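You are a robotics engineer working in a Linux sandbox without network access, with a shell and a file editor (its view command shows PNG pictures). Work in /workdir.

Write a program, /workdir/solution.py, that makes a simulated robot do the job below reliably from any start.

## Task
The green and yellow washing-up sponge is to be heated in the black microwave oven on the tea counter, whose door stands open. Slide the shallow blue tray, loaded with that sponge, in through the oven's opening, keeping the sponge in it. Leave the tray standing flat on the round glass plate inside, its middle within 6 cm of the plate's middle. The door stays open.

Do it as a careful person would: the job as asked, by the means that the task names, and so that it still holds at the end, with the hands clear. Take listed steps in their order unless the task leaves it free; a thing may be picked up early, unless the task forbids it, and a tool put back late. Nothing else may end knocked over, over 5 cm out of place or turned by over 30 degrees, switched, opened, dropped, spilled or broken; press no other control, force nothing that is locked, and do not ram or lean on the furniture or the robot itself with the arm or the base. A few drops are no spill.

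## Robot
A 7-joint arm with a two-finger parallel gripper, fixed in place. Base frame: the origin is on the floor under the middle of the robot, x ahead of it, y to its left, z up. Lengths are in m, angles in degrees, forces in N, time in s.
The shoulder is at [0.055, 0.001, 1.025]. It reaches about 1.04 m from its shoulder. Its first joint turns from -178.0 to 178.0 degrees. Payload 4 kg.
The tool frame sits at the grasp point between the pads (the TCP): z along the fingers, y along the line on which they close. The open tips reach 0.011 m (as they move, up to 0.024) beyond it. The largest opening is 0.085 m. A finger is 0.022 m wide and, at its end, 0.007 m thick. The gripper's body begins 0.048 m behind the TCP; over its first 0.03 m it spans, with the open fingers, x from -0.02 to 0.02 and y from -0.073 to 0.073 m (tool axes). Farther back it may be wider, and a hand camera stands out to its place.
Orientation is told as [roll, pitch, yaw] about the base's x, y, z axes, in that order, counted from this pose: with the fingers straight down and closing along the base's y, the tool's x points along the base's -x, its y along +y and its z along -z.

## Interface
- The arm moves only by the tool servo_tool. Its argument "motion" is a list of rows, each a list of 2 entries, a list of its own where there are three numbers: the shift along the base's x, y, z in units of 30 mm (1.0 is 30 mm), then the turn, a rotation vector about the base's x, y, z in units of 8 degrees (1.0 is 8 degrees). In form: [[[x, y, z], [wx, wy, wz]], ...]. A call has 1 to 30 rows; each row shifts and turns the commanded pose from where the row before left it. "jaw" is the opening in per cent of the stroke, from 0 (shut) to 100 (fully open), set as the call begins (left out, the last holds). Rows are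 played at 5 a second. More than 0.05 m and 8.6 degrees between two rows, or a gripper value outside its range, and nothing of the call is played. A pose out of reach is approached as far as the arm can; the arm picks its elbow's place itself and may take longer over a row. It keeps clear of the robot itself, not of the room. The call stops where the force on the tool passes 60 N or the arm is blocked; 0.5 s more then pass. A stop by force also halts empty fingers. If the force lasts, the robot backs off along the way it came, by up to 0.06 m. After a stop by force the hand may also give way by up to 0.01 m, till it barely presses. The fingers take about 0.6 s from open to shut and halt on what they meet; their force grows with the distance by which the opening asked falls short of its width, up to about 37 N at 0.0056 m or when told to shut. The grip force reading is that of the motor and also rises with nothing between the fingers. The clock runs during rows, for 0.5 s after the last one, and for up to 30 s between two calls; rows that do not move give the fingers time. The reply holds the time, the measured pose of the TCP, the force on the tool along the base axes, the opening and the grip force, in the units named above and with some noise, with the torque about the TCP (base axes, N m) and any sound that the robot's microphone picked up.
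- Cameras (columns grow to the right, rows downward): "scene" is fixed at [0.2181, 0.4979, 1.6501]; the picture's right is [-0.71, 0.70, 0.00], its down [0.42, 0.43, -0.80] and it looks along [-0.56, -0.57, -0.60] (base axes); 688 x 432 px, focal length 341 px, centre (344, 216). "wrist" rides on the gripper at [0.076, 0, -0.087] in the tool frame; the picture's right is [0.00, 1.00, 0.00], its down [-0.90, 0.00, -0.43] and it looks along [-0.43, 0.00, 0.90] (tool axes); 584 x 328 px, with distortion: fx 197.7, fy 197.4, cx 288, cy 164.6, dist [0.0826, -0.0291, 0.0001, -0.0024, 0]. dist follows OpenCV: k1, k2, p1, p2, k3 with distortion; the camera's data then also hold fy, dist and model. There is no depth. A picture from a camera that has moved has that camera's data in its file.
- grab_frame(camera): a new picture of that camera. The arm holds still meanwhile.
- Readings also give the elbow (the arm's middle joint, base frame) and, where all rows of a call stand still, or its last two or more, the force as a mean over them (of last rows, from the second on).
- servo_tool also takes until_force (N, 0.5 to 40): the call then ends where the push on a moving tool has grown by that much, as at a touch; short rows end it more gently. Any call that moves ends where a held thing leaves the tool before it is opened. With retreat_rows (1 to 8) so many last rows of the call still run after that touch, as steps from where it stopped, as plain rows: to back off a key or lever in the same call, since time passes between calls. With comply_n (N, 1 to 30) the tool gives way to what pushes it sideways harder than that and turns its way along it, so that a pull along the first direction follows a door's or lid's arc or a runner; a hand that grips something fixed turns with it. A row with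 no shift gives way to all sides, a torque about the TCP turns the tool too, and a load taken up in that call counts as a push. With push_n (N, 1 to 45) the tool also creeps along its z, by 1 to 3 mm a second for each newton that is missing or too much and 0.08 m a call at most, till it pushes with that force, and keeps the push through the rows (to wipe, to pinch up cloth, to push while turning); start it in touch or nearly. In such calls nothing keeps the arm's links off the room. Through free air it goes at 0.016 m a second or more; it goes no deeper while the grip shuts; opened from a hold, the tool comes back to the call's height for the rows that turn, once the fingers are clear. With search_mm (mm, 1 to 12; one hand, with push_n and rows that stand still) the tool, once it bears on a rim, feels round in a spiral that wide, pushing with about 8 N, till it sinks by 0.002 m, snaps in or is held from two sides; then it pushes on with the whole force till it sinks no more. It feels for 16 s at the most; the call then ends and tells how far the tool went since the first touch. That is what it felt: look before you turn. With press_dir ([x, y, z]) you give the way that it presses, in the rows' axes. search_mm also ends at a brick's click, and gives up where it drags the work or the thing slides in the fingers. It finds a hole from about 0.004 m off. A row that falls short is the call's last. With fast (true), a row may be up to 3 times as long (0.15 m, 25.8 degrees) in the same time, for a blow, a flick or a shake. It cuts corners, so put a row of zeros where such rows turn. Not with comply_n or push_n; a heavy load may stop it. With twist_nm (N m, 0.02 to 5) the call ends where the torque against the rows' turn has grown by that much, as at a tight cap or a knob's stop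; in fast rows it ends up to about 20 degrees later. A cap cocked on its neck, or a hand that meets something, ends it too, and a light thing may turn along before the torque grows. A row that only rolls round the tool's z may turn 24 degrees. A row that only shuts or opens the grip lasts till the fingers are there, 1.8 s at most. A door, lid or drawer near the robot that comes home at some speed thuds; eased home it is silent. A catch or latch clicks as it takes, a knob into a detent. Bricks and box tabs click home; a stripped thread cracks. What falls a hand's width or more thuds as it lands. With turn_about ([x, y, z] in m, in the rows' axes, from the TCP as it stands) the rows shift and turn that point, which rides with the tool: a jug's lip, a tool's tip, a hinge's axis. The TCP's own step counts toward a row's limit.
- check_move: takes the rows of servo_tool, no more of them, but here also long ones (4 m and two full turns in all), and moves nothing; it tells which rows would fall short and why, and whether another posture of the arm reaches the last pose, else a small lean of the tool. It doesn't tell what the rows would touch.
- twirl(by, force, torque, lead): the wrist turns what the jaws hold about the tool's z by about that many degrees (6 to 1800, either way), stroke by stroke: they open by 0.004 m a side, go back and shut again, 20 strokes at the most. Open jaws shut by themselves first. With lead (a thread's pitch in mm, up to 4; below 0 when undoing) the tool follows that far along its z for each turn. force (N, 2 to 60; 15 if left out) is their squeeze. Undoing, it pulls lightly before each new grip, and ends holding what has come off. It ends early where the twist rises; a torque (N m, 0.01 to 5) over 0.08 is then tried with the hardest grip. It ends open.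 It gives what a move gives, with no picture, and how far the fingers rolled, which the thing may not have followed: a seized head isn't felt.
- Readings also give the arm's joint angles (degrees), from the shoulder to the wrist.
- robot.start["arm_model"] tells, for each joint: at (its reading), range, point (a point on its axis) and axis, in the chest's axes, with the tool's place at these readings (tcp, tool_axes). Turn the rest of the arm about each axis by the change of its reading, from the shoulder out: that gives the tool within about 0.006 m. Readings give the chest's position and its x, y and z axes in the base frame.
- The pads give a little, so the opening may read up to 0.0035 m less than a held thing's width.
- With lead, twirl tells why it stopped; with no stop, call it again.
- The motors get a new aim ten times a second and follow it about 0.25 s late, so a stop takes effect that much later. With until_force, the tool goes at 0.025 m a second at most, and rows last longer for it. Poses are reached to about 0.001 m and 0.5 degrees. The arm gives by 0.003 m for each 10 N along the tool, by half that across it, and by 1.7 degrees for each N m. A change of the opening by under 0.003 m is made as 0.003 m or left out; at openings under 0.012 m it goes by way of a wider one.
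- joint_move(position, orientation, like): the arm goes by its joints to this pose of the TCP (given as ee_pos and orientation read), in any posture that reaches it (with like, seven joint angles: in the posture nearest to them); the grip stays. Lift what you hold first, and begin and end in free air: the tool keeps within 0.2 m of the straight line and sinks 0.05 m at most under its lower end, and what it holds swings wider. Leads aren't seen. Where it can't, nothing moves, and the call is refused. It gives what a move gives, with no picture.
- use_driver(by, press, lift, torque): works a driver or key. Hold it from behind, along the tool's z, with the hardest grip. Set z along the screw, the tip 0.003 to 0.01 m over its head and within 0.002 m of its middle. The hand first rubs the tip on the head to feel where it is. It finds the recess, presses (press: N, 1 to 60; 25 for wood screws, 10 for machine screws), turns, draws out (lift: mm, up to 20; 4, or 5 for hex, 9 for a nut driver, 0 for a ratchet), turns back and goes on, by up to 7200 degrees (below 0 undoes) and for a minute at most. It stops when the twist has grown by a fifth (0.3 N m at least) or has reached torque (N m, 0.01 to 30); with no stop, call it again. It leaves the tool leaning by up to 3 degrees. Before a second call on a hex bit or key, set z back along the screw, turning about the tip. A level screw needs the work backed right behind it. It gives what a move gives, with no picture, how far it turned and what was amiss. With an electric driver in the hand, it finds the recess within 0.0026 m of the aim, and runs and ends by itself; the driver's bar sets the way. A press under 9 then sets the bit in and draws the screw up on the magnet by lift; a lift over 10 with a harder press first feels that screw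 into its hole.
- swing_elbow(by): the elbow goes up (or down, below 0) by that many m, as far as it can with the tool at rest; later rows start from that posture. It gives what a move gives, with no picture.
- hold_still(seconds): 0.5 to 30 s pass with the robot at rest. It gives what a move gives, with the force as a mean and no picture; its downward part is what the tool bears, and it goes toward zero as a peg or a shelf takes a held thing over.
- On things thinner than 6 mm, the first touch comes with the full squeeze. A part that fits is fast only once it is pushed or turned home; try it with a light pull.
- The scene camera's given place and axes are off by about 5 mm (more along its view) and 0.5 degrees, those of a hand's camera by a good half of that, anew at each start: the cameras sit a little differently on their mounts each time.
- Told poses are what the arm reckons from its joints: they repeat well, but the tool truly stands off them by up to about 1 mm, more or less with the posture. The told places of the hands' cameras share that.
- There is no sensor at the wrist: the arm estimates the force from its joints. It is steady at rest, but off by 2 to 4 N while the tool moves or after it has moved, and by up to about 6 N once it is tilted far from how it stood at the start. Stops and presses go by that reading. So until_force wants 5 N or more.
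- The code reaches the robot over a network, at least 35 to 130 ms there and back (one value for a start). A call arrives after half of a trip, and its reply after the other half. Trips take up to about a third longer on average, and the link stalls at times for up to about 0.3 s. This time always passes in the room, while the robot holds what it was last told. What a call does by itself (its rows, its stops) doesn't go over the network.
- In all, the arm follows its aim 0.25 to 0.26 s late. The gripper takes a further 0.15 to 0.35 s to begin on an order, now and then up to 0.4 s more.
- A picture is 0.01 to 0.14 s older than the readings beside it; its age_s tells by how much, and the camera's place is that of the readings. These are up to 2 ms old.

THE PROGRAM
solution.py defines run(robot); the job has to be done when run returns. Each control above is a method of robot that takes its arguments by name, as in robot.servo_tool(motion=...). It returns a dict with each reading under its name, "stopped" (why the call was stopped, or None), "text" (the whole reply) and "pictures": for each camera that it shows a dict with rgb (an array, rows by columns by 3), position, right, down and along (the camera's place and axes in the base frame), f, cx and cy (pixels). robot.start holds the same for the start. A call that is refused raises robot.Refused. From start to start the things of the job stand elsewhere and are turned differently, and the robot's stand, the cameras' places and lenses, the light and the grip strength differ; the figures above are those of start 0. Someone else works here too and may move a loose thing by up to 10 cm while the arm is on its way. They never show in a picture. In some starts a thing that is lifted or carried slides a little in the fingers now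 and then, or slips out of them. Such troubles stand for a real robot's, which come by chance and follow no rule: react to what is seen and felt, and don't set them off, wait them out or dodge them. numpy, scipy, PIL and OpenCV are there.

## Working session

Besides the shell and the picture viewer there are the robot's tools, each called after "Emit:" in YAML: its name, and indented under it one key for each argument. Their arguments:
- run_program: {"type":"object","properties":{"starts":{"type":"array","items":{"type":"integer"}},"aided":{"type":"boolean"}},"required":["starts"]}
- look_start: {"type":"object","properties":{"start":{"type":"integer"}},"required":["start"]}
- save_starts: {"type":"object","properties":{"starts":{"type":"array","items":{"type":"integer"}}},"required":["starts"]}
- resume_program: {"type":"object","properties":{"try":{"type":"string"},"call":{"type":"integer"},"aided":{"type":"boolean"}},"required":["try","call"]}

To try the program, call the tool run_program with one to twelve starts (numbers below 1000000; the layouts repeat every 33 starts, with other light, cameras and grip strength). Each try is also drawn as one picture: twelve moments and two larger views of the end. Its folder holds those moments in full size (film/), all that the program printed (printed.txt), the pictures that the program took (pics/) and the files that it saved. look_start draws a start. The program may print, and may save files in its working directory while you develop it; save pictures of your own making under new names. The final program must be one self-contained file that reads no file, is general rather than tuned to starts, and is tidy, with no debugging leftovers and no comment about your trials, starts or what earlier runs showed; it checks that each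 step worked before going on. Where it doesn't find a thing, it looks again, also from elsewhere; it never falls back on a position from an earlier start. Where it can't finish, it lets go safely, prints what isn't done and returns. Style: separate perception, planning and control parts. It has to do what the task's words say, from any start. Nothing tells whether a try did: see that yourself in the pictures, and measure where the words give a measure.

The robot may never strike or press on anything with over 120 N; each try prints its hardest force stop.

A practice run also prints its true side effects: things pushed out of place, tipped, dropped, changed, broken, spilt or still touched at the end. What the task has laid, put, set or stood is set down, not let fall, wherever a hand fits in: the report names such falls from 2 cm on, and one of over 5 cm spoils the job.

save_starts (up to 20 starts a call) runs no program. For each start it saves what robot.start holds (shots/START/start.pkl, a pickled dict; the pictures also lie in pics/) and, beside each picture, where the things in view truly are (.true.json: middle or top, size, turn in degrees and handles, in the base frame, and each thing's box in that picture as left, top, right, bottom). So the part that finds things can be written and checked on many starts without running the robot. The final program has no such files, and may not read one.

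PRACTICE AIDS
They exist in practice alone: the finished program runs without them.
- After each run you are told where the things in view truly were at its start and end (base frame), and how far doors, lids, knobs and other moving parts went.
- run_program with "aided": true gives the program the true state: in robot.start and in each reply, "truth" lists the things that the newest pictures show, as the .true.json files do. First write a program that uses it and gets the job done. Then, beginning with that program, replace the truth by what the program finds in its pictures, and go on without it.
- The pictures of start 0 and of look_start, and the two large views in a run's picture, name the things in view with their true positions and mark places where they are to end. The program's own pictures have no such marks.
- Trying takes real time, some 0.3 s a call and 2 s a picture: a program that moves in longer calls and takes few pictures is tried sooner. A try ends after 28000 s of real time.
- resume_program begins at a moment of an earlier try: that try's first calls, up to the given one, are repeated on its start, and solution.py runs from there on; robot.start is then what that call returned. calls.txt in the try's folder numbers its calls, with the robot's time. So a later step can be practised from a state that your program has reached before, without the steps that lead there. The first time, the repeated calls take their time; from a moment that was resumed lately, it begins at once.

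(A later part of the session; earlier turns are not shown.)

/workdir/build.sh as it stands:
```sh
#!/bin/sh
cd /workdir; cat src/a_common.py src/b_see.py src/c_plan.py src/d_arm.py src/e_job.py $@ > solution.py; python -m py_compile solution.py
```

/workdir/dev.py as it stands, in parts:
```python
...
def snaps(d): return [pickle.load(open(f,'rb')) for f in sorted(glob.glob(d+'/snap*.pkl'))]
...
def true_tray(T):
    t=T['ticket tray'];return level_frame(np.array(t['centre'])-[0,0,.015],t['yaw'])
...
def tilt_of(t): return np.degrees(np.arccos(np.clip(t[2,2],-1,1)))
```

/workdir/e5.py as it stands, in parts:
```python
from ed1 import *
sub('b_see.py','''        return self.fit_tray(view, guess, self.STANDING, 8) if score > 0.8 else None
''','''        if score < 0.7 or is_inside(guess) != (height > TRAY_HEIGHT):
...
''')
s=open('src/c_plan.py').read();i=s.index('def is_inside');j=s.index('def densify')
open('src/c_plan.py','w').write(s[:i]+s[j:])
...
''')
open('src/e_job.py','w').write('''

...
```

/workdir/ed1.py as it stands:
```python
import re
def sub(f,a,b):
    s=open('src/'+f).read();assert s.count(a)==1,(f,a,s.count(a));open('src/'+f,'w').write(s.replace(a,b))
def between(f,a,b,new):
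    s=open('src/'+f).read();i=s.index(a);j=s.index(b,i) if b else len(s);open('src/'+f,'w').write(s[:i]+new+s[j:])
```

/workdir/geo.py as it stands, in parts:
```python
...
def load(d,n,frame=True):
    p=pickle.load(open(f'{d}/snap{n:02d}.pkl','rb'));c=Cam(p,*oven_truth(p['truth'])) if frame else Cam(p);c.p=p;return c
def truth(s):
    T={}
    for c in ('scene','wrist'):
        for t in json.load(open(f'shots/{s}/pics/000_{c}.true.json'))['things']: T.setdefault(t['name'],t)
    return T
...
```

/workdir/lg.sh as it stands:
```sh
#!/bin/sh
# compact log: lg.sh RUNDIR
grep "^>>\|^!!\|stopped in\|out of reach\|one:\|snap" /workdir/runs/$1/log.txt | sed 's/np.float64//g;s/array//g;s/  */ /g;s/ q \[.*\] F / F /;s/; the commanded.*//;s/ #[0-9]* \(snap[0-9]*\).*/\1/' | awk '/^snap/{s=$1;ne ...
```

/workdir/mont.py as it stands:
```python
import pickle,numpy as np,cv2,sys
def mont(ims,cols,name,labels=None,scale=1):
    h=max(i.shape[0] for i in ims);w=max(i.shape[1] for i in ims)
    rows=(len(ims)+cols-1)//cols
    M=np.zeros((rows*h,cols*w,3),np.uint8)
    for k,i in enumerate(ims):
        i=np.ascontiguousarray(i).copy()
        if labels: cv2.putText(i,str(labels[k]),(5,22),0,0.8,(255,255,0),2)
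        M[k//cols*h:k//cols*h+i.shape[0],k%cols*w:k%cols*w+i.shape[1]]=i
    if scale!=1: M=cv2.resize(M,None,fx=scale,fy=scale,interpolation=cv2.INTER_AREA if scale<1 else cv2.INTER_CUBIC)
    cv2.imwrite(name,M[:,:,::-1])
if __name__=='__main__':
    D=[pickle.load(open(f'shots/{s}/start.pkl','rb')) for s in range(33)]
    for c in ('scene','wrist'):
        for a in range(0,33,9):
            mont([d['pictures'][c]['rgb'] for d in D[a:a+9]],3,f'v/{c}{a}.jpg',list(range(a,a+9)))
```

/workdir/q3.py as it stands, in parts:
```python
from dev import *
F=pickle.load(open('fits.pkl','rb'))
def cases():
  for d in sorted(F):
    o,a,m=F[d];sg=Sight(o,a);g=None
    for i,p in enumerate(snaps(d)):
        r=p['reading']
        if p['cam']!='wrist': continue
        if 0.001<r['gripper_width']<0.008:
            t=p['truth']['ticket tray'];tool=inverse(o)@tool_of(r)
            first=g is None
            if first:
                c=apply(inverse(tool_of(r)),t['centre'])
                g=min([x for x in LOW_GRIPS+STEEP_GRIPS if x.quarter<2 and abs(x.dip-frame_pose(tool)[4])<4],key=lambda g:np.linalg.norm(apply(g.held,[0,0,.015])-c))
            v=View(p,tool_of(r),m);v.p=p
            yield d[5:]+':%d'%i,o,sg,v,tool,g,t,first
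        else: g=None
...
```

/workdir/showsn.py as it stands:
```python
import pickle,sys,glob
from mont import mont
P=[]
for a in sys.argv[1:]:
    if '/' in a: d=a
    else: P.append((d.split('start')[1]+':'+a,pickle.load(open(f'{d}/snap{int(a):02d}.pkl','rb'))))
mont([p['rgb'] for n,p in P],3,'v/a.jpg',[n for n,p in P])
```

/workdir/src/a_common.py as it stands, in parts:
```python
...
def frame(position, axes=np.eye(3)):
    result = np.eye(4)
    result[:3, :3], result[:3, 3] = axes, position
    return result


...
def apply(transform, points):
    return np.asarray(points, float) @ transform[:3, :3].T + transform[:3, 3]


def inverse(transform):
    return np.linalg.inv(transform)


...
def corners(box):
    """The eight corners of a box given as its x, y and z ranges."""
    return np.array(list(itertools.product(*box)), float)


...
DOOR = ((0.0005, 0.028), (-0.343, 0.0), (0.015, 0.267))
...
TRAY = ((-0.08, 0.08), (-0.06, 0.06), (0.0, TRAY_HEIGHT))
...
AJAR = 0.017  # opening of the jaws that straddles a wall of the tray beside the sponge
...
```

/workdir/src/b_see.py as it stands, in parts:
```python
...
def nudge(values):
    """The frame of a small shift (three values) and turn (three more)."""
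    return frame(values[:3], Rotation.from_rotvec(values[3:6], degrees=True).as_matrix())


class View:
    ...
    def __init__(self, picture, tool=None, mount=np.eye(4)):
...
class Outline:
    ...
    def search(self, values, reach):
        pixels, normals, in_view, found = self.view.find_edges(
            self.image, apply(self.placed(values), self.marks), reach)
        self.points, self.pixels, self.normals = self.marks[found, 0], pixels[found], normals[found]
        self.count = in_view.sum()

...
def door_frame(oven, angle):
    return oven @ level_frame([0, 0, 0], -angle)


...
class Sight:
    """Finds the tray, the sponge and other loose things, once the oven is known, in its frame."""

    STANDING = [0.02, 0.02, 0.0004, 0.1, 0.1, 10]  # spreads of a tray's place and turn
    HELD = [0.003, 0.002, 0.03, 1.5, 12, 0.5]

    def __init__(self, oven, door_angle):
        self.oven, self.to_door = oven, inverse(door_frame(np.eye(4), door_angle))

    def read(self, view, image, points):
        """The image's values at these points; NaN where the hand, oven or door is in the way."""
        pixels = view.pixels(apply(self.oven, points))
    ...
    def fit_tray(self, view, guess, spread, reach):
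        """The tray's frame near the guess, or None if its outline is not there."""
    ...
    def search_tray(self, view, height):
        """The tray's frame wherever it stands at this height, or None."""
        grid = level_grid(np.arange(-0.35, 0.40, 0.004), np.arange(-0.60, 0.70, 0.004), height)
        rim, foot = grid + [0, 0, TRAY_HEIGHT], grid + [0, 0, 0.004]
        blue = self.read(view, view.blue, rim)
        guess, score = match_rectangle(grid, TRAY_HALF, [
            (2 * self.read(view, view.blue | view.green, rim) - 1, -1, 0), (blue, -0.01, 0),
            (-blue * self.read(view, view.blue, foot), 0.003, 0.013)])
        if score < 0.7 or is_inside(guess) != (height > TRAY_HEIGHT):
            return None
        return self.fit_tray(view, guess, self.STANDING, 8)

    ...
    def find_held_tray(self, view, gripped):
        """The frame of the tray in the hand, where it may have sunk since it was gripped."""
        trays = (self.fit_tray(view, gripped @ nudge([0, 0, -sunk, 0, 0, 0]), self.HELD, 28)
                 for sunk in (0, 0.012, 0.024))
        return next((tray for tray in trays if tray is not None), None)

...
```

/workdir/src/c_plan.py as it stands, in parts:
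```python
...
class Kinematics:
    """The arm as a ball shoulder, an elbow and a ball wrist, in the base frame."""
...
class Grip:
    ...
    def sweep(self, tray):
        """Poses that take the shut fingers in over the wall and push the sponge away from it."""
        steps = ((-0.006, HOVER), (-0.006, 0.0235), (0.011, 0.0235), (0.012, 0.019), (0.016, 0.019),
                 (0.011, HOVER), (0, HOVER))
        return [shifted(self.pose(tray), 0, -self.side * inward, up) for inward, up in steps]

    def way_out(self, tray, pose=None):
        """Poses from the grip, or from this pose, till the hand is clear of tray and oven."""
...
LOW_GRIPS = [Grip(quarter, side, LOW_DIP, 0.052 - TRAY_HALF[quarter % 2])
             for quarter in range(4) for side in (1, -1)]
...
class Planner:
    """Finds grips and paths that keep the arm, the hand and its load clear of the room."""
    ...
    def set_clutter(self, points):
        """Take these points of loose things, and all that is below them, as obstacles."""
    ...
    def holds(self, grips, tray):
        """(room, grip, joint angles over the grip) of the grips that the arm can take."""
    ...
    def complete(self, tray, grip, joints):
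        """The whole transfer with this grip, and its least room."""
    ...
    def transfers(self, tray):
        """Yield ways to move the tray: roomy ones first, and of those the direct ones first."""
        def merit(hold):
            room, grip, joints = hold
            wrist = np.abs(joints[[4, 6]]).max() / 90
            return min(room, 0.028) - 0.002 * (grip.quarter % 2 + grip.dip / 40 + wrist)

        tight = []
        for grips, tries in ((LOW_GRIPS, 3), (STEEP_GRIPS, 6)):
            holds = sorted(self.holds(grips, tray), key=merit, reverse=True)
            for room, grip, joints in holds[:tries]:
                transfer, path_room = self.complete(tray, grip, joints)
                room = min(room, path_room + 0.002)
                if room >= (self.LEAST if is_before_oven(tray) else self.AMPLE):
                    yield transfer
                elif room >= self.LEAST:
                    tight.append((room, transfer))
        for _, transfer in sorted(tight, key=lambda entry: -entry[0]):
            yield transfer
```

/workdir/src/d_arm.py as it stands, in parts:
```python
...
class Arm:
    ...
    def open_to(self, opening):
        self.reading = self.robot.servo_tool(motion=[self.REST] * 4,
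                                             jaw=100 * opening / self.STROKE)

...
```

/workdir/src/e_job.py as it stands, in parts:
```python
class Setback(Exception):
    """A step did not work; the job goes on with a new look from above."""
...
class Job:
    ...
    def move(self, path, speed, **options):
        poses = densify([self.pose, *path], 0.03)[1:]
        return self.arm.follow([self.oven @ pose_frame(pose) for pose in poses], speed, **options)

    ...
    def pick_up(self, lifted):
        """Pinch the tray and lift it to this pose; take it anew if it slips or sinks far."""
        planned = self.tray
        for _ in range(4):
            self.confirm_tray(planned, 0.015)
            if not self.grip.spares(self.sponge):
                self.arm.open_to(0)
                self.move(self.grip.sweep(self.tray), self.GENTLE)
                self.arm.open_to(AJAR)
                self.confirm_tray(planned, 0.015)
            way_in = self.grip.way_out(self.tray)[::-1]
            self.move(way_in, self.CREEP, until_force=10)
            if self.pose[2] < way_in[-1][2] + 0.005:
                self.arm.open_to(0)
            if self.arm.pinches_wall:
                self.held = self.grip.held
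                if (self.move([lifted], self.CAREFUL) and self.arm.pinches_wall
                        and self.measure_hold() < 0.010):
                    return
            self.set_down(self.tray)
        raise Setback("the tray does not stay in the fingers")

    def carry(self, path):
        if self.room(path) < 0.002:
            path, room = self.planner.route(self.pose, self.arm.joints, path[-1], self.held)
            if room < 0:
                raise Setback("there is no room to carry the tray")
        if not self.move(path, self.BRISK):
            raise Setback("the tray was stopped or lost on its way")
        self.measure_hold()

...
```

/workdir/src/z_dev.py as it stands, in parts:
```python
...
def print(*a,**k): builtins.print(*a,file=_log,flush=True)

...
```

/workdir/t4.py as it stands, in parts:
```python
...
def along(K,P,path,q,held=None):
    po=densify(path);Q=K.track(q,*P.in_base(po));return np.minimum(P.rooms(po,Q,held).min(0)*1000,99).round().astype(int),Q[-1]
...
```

```bash
cd /workdir; sed -i 's/| cut -c1/| grep -v ">> \\(face\\|descend\\|carry\\|adopt_oven\\|clutter\\|set_down\\|slide_in\\)" | sed "s\/>> \/\/;s\/ [0-9.]*s \/ \/" | cut -c1/' lg.sh; ./lg.sh 009_start41 | head -50; echo;  ./lg.sh 009_start43; echo; ./lg.sh 009_start34
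```

```text
 find_tray at [-0.0944 0.0998 0.0002] yaw -0.3 tilt 0.0 ERR [ 0.3 0.5 -0.3] -0.2 true tilt 0 sp [0. 0.] -3 [ 0. 1. 20.]
 room 0.0333
snap08 confirm_tray at [-0.093 0.101 -0. ] yaw -0.3 tilt 0.0 ERR [-1. -0.7 -0.1] -0.3 true tilt 0 sp [-2. 2.] 0 [-1. -1. 20.]
snap09 measure_hold slide 1.7 [-1.7 0.2 0.1] at [-0.0848 0.1074 0.0357] yaw -0.4 tilt 1.8 ERR [ 0.3 -0.9 -0.9] 0.7 true tilt 3
 pick_up Grip(quarter=3, side=-1, dip=50, along=0.0)
 room 0.0166
snap10 measure_hold slide 4.7 [-0.9 0.3 0. ] at [-0.1099 -0.23 0.0318] yaw 20.1 tilt 0.7 ERR [ 0.5 -0.9 -2.9] 0.2 true tilt 7
  #27 servo 13 t 57.1 [-0.0367, -0.4117, 0.9468] F [-0.7, -0.3, -0.4] w 0.0036 32.7 ([-0.016, -0.487, 0.921], -74.0, 5) stopped in row 11: the force on the tool changed b
snap11 confirm_tray at [-0.1087 -0.2289 -0.0002] yaw 19.8 tilt 0.0 ERR [-0.7 -0.5 0. ] -0.2 true tilt 0 sp [-2. 0.] 0 [-1. -0. 20.]
 room 0.0213
snap12 confirm_tray at [-0.1093 -0.2296 -0.0002] yaw 20.1 tilt 0.0 ERR [ 0.1 -0. 0. ] 0.1 true tilt 0 sp [-2. -2.] 0 [ 0. -0. 20.]
  #38 servo 30 t 92.9 [0.021, -0.4492, 0.9517] F [-1.7, -3.9, 0.9] w 0.0 29.0 ([-0.015, -0.487, 0.915], -74.0, 0) {'out of reach, approached as far as the arm can': 'row 
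snap13 confirm_tray at [-0.1085 -0.2293 -0.0002] yaw 20.0 tilt 0.0 ERR [-0.8 0. 0.1] -0.0 true tilt 0 sp [-2. 0.] 0 [-0. -2. 20.]
snap14 !! confirm_tray Setback the loaded tray is not where it was expected
 !! pick_up Setback the loaded tray is not where it was expected
 let_go 
 find_tray at [-0.0636 -0.3032 -0.0001] yaw 17.1 tilt 0.0 ERR [ 1. 1.4 -0.1] 0.1 true tilt 0 sp [-18. -32.] 15 [-18. -31. 35.]
 room 0.0339
snap19 !! confirm_tray Setback the loaded tray is not where it was expected
 !! pick_up Setback the loaded tray is not where it was expected
 let_go 
 find_tray at [-0.064 -0.302 0. ] yaw 17.2 tilt 0.0 ERR [ 1. 0.2 -0.2] 0.2 true tilt 0 sp [-20. -32.] 12 [-18. -32. 35.]
 room 0.0335
snap24 !! confirm_tray Setback the loaded tray is not where it was expected
 !! pick_up Setback the loaded tray is not where it was expected
 let_go 
 find_tray at [-0.0643 -0.3024 0. ] yaw 17.0 tilt 0.0 ERR [ 1.4 0.5 -0.2] 0.0 true tilt 0 sp [-20. -32.] 15 [-17. -32. 35.]
 room 0.033
snap29 !! confirm_tray Setback the loaded tray is not where it was expected
 !! pick_up Setback the loaded tray is not where it was expected
 let_go 
 find_tray at [-0.0642 -0.3024 0. ] yaw 17.1 tilt 0.0 ERR [ 1.2 0.5 -0.2] 0.1 true tilt 0 sp [-18. -32.] 15 [-18. -32. 35.]
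 room 0.0333
snap34 !! confirm_tray Setback the loaded tray is not where it was expected
 !! pick_up Setback the loaded tray is not where it was expected
 let_go 
 find_tray at [-0.0641 -0.3023 0.0001] yaw 16.9 tilt 0.0 ERR [ 1.1 0.4 -0.2] -0.1 true tilt 0 sp [-20. -32.] 15 [-18. -32. 35.]
 room 0.0329
snap39 !! confirm_tray Setback the loaded tray is not where it was expected
 !! pick_up Setback the loaded tray is not where it was expected
 let_go 
 find_tray at [-0.0641 -0.3022 0. ] yaw 17.1 tilt 0.0 ERR [ 1.1 0.4 -0.2] 0.1 true tilt 0 sp [-18. -32.] 15 [-18. -32. 35.]
 room 0.0332
snap44 !! confirm_tray Setback the loaded tray is not where it was expected
 !! pick_up Setback the loaded tray is not where it was expected
 let_go 
 find_tray at [-0.0635 -0.3021 0. ] yaw 17.2 tilt 0.0 ERR [ 0.6 0.5 -0.2] 0.2 true tilt 0 sp [-20. -32.] 12 [-18. -32. 35.]
 room 0.0337
snap49 !! confirm_tray Setback the loaded tray is not where it was expected
 !! pick_up Setback the loaded tray is not where it was expected

 find_tray at [-0.032 0.122 -0. ] yaw -0.1 tilt 0.0 ERR [-1.9 0.1 -0.3] -0.3 true tilt 0 sp [-6. -2.] -3 [-2. 0. 20.]
 room 0.0262
snap08 confirm_tray at [-0.0341 0.1198 0.0002] yaw 0.0 tilt 0.0 ERR [ 0.2 2.3 -0.6] -0.2 true tilt 0 sp [-2. 6.] 0 [ 0. 2. 19.]
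snap09 measure_hold slide -1.1 [-0.3 0.5 -0.2] at [-0.0332 0.1215 0.0377] yaw -0.3 tilt 0.8 ERR [ 0.2 2.5 -2.1] -0.5 true tilt 1
 pick_up Grip(quarter=1, side=1, dip=75, along=0.025)
 room 0.0239
snap10 !! measure_hold Setback the tray is not seen in the hand as it should be
 !! carry Setback the tray is not seen in the hand as it should be
  #28 servo 16 t 70.1 [0.4117, 0.266, 0.9532] F [0.2, -0.2, -2.1] w 0.0035 25.5 ([0.49, 0.244, 0.926], 0.0, 9) stopped in row 11: the force on the tool changed by as much
 let_go 
 find_tray at [-0.1087 -0.1989 0.0001] yaw -0.2 tilt 0.0 ERR [-0.7 0.6 -0.5] -0.5 true tilt 0 sp [-2. 2.] -3 [-2. 1. 20.]
 room 0.0192
snap14 confirm_tray at [-0.1108 -0.1981 -0.0001] yaw 0.1 tilt 0.0 ERR [ 1.4 -0.2 -0.2] -0.1 true tilt 0 sp [0. 2.] 0 [ 0. -0. 20.]
snap15 confirm_tray at [-0.1121 -0.1847 -0.0002] yaw -0.8 tilt 0.0 ERR [ 1.6 -1.5 -0.2] -0.1 true tilt 0 sp [ 8. 18.] -9 [ 8. 16. 20.]
 sweep 
snap16 confirm_tray at [-0.1129 -0.1848 -0.0001] yaw -0.7 tilt 0.0 ERR [ 2.4 -1.5 -0.2] 0.1 true tilt 0 sp [12. 6.] 0 [13. 4. 20.]
snap17 measure_hold slide -0.9 [ 2.1 2.3 -0. ] at [-0.1087 -0.1978 0.0353] yaw -0.5 tilt 3.2 ERR [ 1.7 -0.9 -1.5] 0.3 true tilt 2
 pick_up Grip(quarter=0, side=1, dip=29.0, along=(-0.028000000000000004))
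 room 0.0197
snap18 measure_hold slide 3.0 [ 1.5 5.5 -0.2] at [-0.0664 -0.1795 0.1447] yaw 0.3 tilt 6.0 ERR [ 1.5 -1.2 -1.8] 0.1 true tilt 6
snap19 measure_hold slide 6.1 [0.6 5.6 0. ] at [ 0.0772 -0.1815 0.0768] yaw -0.1 tilt 0.5 ERR [-2.7 0.2 -0.1] -0.3 true tilt 0
 room 0.01
 room 0.008
 room 0.006
 room 0.004
 room 0.01
snap20 measure_hold slide 6.1 [0.5 5.7 0. ] at [ 0.0778 -0.181 0.0625] yaw -0.1 tilt 0.8 ERR [-3.2 -0.2 0.1] -0.4 true tilt 1
snap21 confirm_tray at [ 0.0756 -0.181 0.0519] yaw -0.3 tilt 0.1 ERR [-0.1 -0.4 -0.3] -0.5 true tilt 0 sp [2. 8.] 3 [10. 5. 20.]
 room 0.0451
 room 0.0059
snap22 confirm_tray at [ 0.1627 -0.1818 0.0523] yaw -0.5 tilt 0.1 ERR [ 0.8 -0.2 -0.6] 0.2 true tilt 0 sp [4. 6.] 3 [10. 4. 19.]
 push_in 
 Done: the tray stands 1.6 cm from the plate's middle.

 find_tray at [-0.136 0.1221 0.0002] yaw 0.1 tilt 0.0 ERR [1.6 0.1 0.6] 0.5 true tilt 0 sp [2. 0.] -3 [ 2. 0. 21.]
 room 0.0252
snap08 confirm_tray at [-0.1345 0.1221 0.0001] yaw -0.1 tilt 0.0 ERR [0.1 0. 0.7] 0.2 true tilt 0 sp [-2. 2.] 0 [ 0. 0. 21.]
snap09 measure_hold slide -0.3 [-0.1 0.1 0. ] at [-0.1362 0.1306 0.0382] yaw 0.0 tilt 0.5 ERR [ 0.4 -0.8 -0.3] 0.4 true tilt 1
 pick_up Grip(quarter=3, side=-1, dip=29.0, along=(-0.008))
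 room 0.0206
snap10 measure_hold slide 3.1 [-1.2 0.2 -0. ] at [-0.0796 -0.1798 0.1492] yaw 89.8 tilt 1.2 ERR [-0.9 -0.4 0.6] 0.2 true tilt 2
snap11 measure_hold slide 7.3 [-3. 0. 0.1] at [ 0.0575 -0.1823 0.0733] yaw 90.0 tilt 1.5 ERR [ 0.7 -0.4 -0.5] 0.4 true tilt 3
 room 0.0079
 room 0.008
 room 0.006
 room 0.004
 room 0.008
snap12 measure_hold slide 7.5 [-3.2 -0. 0.1] at [ 0.0634 -0.1806 0.0592] yaw 90.1 tilt 0.3 ERR [ 0.9 0.2 -0.3] 0.4 true tilt 2
snap13 confirm_tray at [ 0.0611 -0.1802 0.0522] yaw 89.7 tilt 0.1 ERR [-0.1 -2.8 0.6] 0.1 true tilt 0 sp [10. 8.] 0 [14. 1. 21.]
 room 0.0369
 room 0.0062
snap14 confirm_tray at [ 0.1596 -0.1804 0.0521] yaw 89.6 tilt 0.1 ERR [-0.4 -3.6 0.7] 0.0 true tilt 0 sp [14. 8.] 0 [13. 0. 21.]
 push_in 
 Done: the tray stands 1.9 cm from the plate's middle.
```

```bash
cd /workdir; grep -a "#3[6-9] \|#40 " runs/009_start41/log.txt | cut -c1-420; python showsn.py runs/009_start41 10 13 14 19 runs/009_start43 10 15 16 17 22
```

```text
  #36 servo 4 t 83.2 [-0.0812, -0.4772, 0.9676] q [-123, 25, 15, 131, 76, -58, -29] F [-1.1, -3.4, 1.3] w 0.0 29.8 ([-0.015, -0.487, 0.915], -74.0, 0)  
  #37 servo 30 t 90.1 [0.0206, -0.4476, 0.9594] q [-165, 37, -61, 145, 19, -32, 29] F [-1.7, -4.5, 1.6] w 0.0 29.9 ([-0.015, -0.487, 0.915], -74.0, 0)  
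  #38 servo 30 t 92.9 [0.021, -0.4492, 0.9517] q [-171, 58, -82, 145, -22, -35, 77] F [-1.7, -3.9, 0.9] w 0.0 29.0 ([-0.015, -0.487, 0.915], -74.0, 0)  {'out of reach, approached as far as the arm can': 'row 3 (row 3: joint 4 at its end (1 is at the shoulder); short by 0.004 m and 0.0 degrees)'}
  #39 servo 4 t 94.6 [0.021, -0.4492, 0.9517] q [-171, 58, -82, 145, -22, -35, 77] F [-1.9, -4.0, 1.2] w 0.0167 0.1 ([-0.015, -0.487, 0.915], -74.0, 0)  
  #40 snap13 wrist ([-0.015, -0.487, 0.915], -74.0, 0)
```

View /workdir/v/a.jpg

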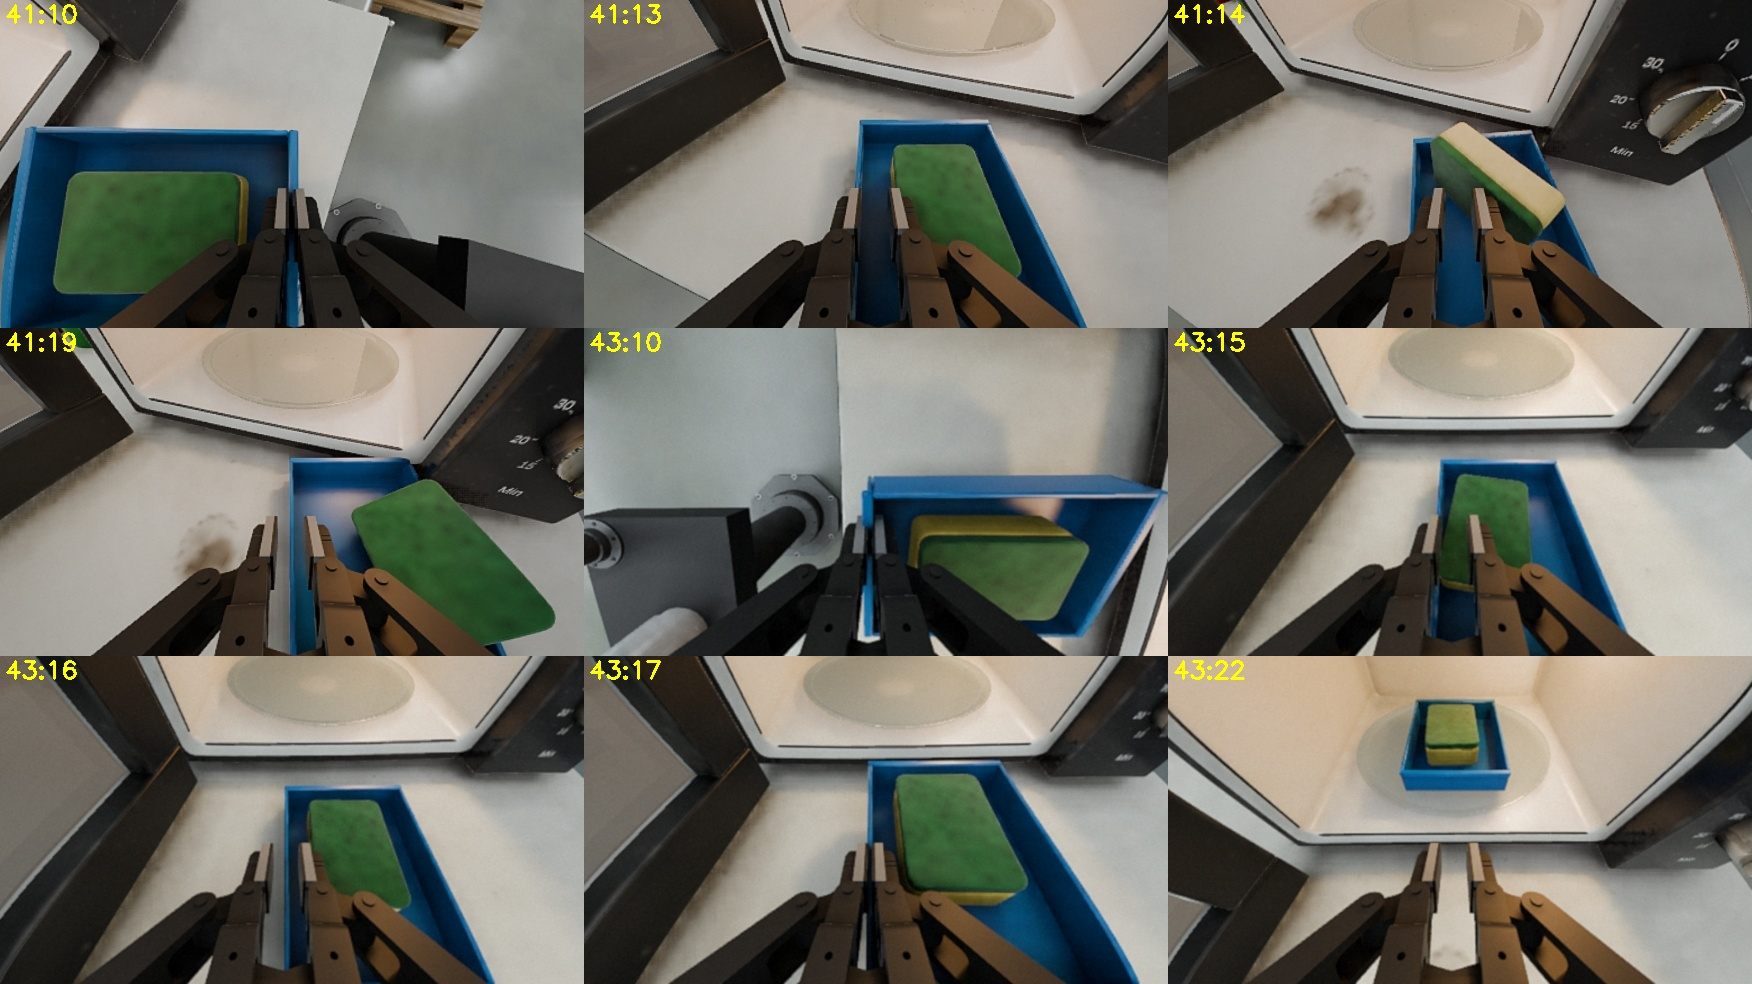

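```bash
cd /workdir; cat > e6.py <<'E'
from ed1 import *
f='b_see.py'
between(f,'    STANDING = [','    def __init__(self, oven, door_angle)','')
sub(f,'return self.fit_tray(view, guess, self.STANDING, 8)','return self.fit_tray(view, guess, [0.02, 0.02, 0.0004, 0.1, 0.1, 10], 8)')
sub(f,'''        trays = (self.fit_tray(view, gripped @ nudge([0, 0, -sunk, 0, 0, 0]), self.HELD, 28)
''','''        closing = np.abs(view.tool[:3, 1] @ (self.oven @ gripped)[:3, :3]) > 0.5
        spread = [0.003, 0.003, 0.03, *np.where(closing, 12, [2.5, 2.5, 0.5])]
        trays = (self.fit_tray(view, gripped @ frame([0, 0, -sunk]), spread, 28)
''')
sub('e_job.py','''                self.arm.open_to(0)
                self.move(self.grip.sweep(self.tray), self.GENTLE)
                self.arm.open_to(AJAR)
''','''                self.push_sponge_aside()
''')
sub('e_job.py','''    def carry(self''','''    def push_sponge_aside(self):
        self.arm.open_to(0)
        swept = self.move(self.grip.sweep(self.tray), self.GENTLE, until_force=10)
        self.arm.open_to(AJAR)
        if not swept:
            raise Setback("the sponge lies in the fingers' way")

    def carry(self''')
E
python e6.py; cat >> dev.py <<'E'
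def fits():
    F=pickle.load(open('fits.pkl','rb'))
    for f in glob.glob('runs/*/fit.pkl'): F[os.path.dirname(f)]=pickle.load(open(f,'rb'))
    return F
E
sed -i "s/^F=pickle.load(open('fits.pkl','rb'))/F=fits()/; s/x.quarter<2 and abs(x.dip-frame_pose(tool)\[4\])<4/x.quarter<2 and abs(x.dip-frame_pose(tool)[4])<2/; s/in LOW_GRIPS+STEEP_GRIPS if/in LOW_GRIPS+STEEP_GRIPS+[Grip(0,s,26,-.026) for s in (1,-1)] if/" q3.py; cat > q10.py <<'E'
from q3 import *
E=[];bad=[]
for n,o,sg,v,tool,g,t,first in C:
    f=sg.find_held_tray(v,tool@g.held)
    if f is None: bad.append(n);continue
    e=(np.array(t['centre'])-apply(o@f,[0,0,.015]))@(o@f)[:3,:3]*1000
    z=apply(o@f,corners(TRAY))[:,2]
    E.append([*e,tilt_of(f)-t['tilt'],(z.min()-t['foot_top_z'][0])*1000,(z.max()-t['foot_top_z'][1])*1000,g.dip])
    if abs(E[-1][4])>3 or t['tilt']>4: print(n,g.quarter,g.dip,t['tilt'],np.round(E[-1][:6],1),Rotation.from_matrix((inverse(tool@g.held)@f)[:3,:3]).as_rotvec(degrees=True).round(1))
E=np.array(E);print(len(E),bad)
for e in (E[E[:,6]<30,:6],E[E[:,6]>30,:6]): print(' mean',e.mean(0).round(1),'sd',e.std(0).round(1),'max',np.abs(e).max(0).round(1))
E
python q10.py; cat > t6.py <<'E'
from t4 import *
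def from_run(d,k=1):
    s=int(d.split('start')[1])%33;o,a,m=fits()['runs/'+d]
    K=Kinematics(pickle.load(open(f'shots/{s}/start.pkl','rb')));P=Planner(K,o,a);P.set_clutter(np.load(f'runs/{d}/clutter{k}.npy'));return K,P,inverse(o)@true_tray(truth(s))
if __name__=='__main__':
  for d in sys.argv[1:]:
    K,P,tray=from_run(d)
    for room,g,q in P.holds(LOW_GRIPS,tray):
        t,r=P.complete(tray,g,q);print(d,g.quarter,g.side,q,'%.0f %.0f'%(room*1000,r*1000),end=' ')
        if t: a,q=along(K,P,t.descent,t.posture);b,q=along(K,P,t.carry,q,g.held);c,q=along(K,P,[*map(g.pose,t.places),*g.way_out(t.places[-1])],q);print(a,b,c[:3],end='')
        print()
E
python t6.py 009_start34
```

```text
007_start1:11 0 26 0 [-0.6  0.8  1.4  1.3 -3.4  0.6] [ 0.3 -1.2 -0.2]
007_start10:9 1 75 7 [-0.8 -0.   2.5 -2.4 -1.1 -4.9] [ 4.6 -0.5  0.1]
007_start10:17 0 26 6 [-0.6  0.3 -0.1  0.3 -0.9  0.9] [ 1.2  6.4 -0.1]
007_start29:9 1 88 6 [-0.2 -0.6  0.5 -2.7  1.8 -2.7] [ 3.4  0.7 -0.1]
007_start32:10 0 26 1 [-1.7 -1.   2.4  0.1 -3.3 -0.6] [ 0.2  0.7 -0.1]
008_start1:10 0 26 6 [ 0.9  0.4 -0.4  1.  -0.6  2.5] [ 3.3  6.2 -0.2]
009_start41:10 1 50 7 [-0.3  0.7 -0.8 -0.6  1.5  0. ] [ 6.7 -0.4 -0. ]
009_start43:10 1 75 13 [-1.9 -0.9  0.9 -2.4  1.4 -3.1] [10.3  1.1 -0.2]
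009_start43:18 0 29.0 6 [ 2.  -1.1 -1.9  0.   0.3  3.9] [ 1.8  5.5 -0.1]
105 []
 mean [-0.5 -0.2  0.   0.6 -0.6  0.7] sd [1.9 0.8 1.2 0.8 1.1 1.8] max [4.2 2.4 2.4 2.4 3.4 4.9]
 mean [-0.1  0.8 -0.5 -0.1  0.4  0.5] sd [0.9 1.5 1.2 1.2 1.3 2.1] max [1.9 3.8 2.8 3.6 2.4 6.7]
009_start34 0 1 [ 16.  26.   0. 129. -82. -54.  29.] 37 20 [65 42 95 37 99] [33 20 93 38 99 25] [33 82 58]
009_start34 3 -1 [  14.   55.   18.   65. -156. -109.   41.] 17 22 [24 89 77 36 99] [24 22 76 34 99 25] [63 99 99]
009_start34 0 1 [ 64.  52.  76. 129. 148.   4. 149.] 37 0 
009_start34 3 -1 [  14.   55.   18.   65.   24.  109. -139.] 17 21 [24 83 77 36 99] [24 21 76 34 99 25] [39 99 99]
```

```bash
cd /workdir; python - <<'E'
from ed1 import *
sub('c_plan.py','''            for room, grip, joints in holds[:tries]:
''','''            for room, grip, joints in holds[:1] + holds[:tries]:  # the best gets a second search
''')
E
cat > q11.py <<'E'
from dev import *
F=fits();ims=[];names=[]
for d in sys.argv[1:]:
  d='runs/'+d;o=F[d][0];T=snaps(d)[7]['truth'];tray=inverse(o)@true_tray(T)
  for f in sorted(glob.glob(d+'/clutter*.npy'))[:1]:
    c=np.load(f);im=np.full((440,580,3),255,np.uint8)
    px=lambda p:(int((0.52-p[1])*1000),int((0.22-p[0])*1000))
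    cv2.polylines(im,[np.int32([px(p) for p in apply(tray,corners(TRAY))[[0,2,6,4]]])],True,(0,0,0))
    cv2.polylines(im,[np.int32([px(p) for p in apply(door_frame(np.eye(4),100),corners(DOOR))[[0,2,6,4]]])],True,(0,0,0))
    m=tray[:3,3]+[.02,.169,0];cv2.circle(im,px(m),39,(0,0,0));cv2.line(im,px(m),px(m-[0,.077,0]),(0,0,0))
    for p in c[np.argsort(c[:,2])]: cv2.circle(im,px(p),2,(0,0,255) if p[2]<.04 else (0,190,0) if p[2]<.085 else (255,150,0) if p[2]<.106 else (255,0,255),-1)
    ims.append(im);names.append(d[5:])
mont(ims,3,'v/a.jpg',names)
E
python q11.py 009_start34 009_start41 009_start43
```

```text
(no output)
```

View /workdir/v/a.jpg

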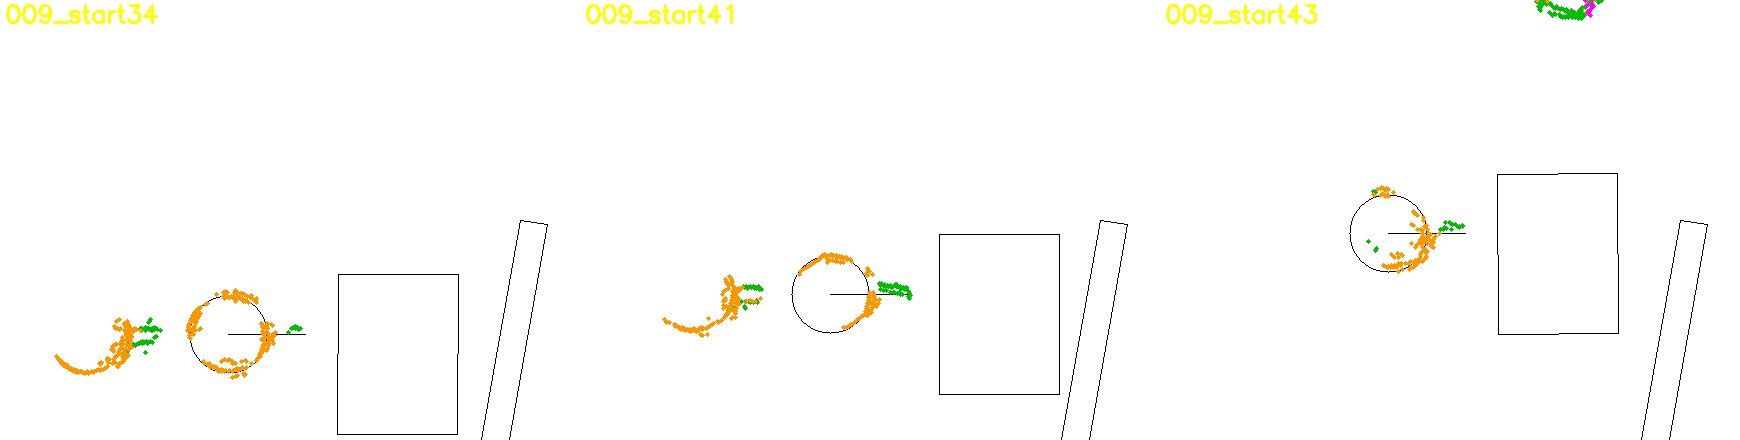

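```bash
cd /workdir; ./build.sh src/z_dev.py; cat > sm.py <<'E'
import sys,glob,re
for d in sorted(sum((glob.glob('runs/%s*'%a) for a in sys.argv[1:]),[]),key=lambda d:(d[:8],int(d.split('start')[1]))):
    o=[]
    for l in open(d+'/log.txt'):
        if l.startswith('>> pick_up'): m=re.search(r'quarter=(\d), side=(-?\d), dip=(\d+)',l);o.append('G(%s,%s,%s)'%m.groups())
        elif l.startswith('>> measure_hold'): o.append('%.0f'%float(l.split()[4]))
        elif l.startswith('>> room') and float(l.split()[3])<.0035: o.append('room'+l.split()[3])
        elif l.startswith('>> sweep') or l.startswith('>> push_in'): o.append(l.split()[1].upper())
        elif l.startswith('!!'):
            m='['+l.split(None,3)[3].strip()+']'
            if not o or o[-1]!=m: o+=[l.split()[1],m]
        elif 'left the tool' in l: o.append('SLIP')
        elif 'out of reach' in l: o.append('REACH'+l.split()[0])
        elif 'stopped in' in l: o.append('stop'+l.split()[0])
        elif 'one:' in l: o.append(l.strip().replace('the tray stands ','').replace(" from the plate's middle",''))
    print(d[5:],*o)
E
```

```text
(no output)
```

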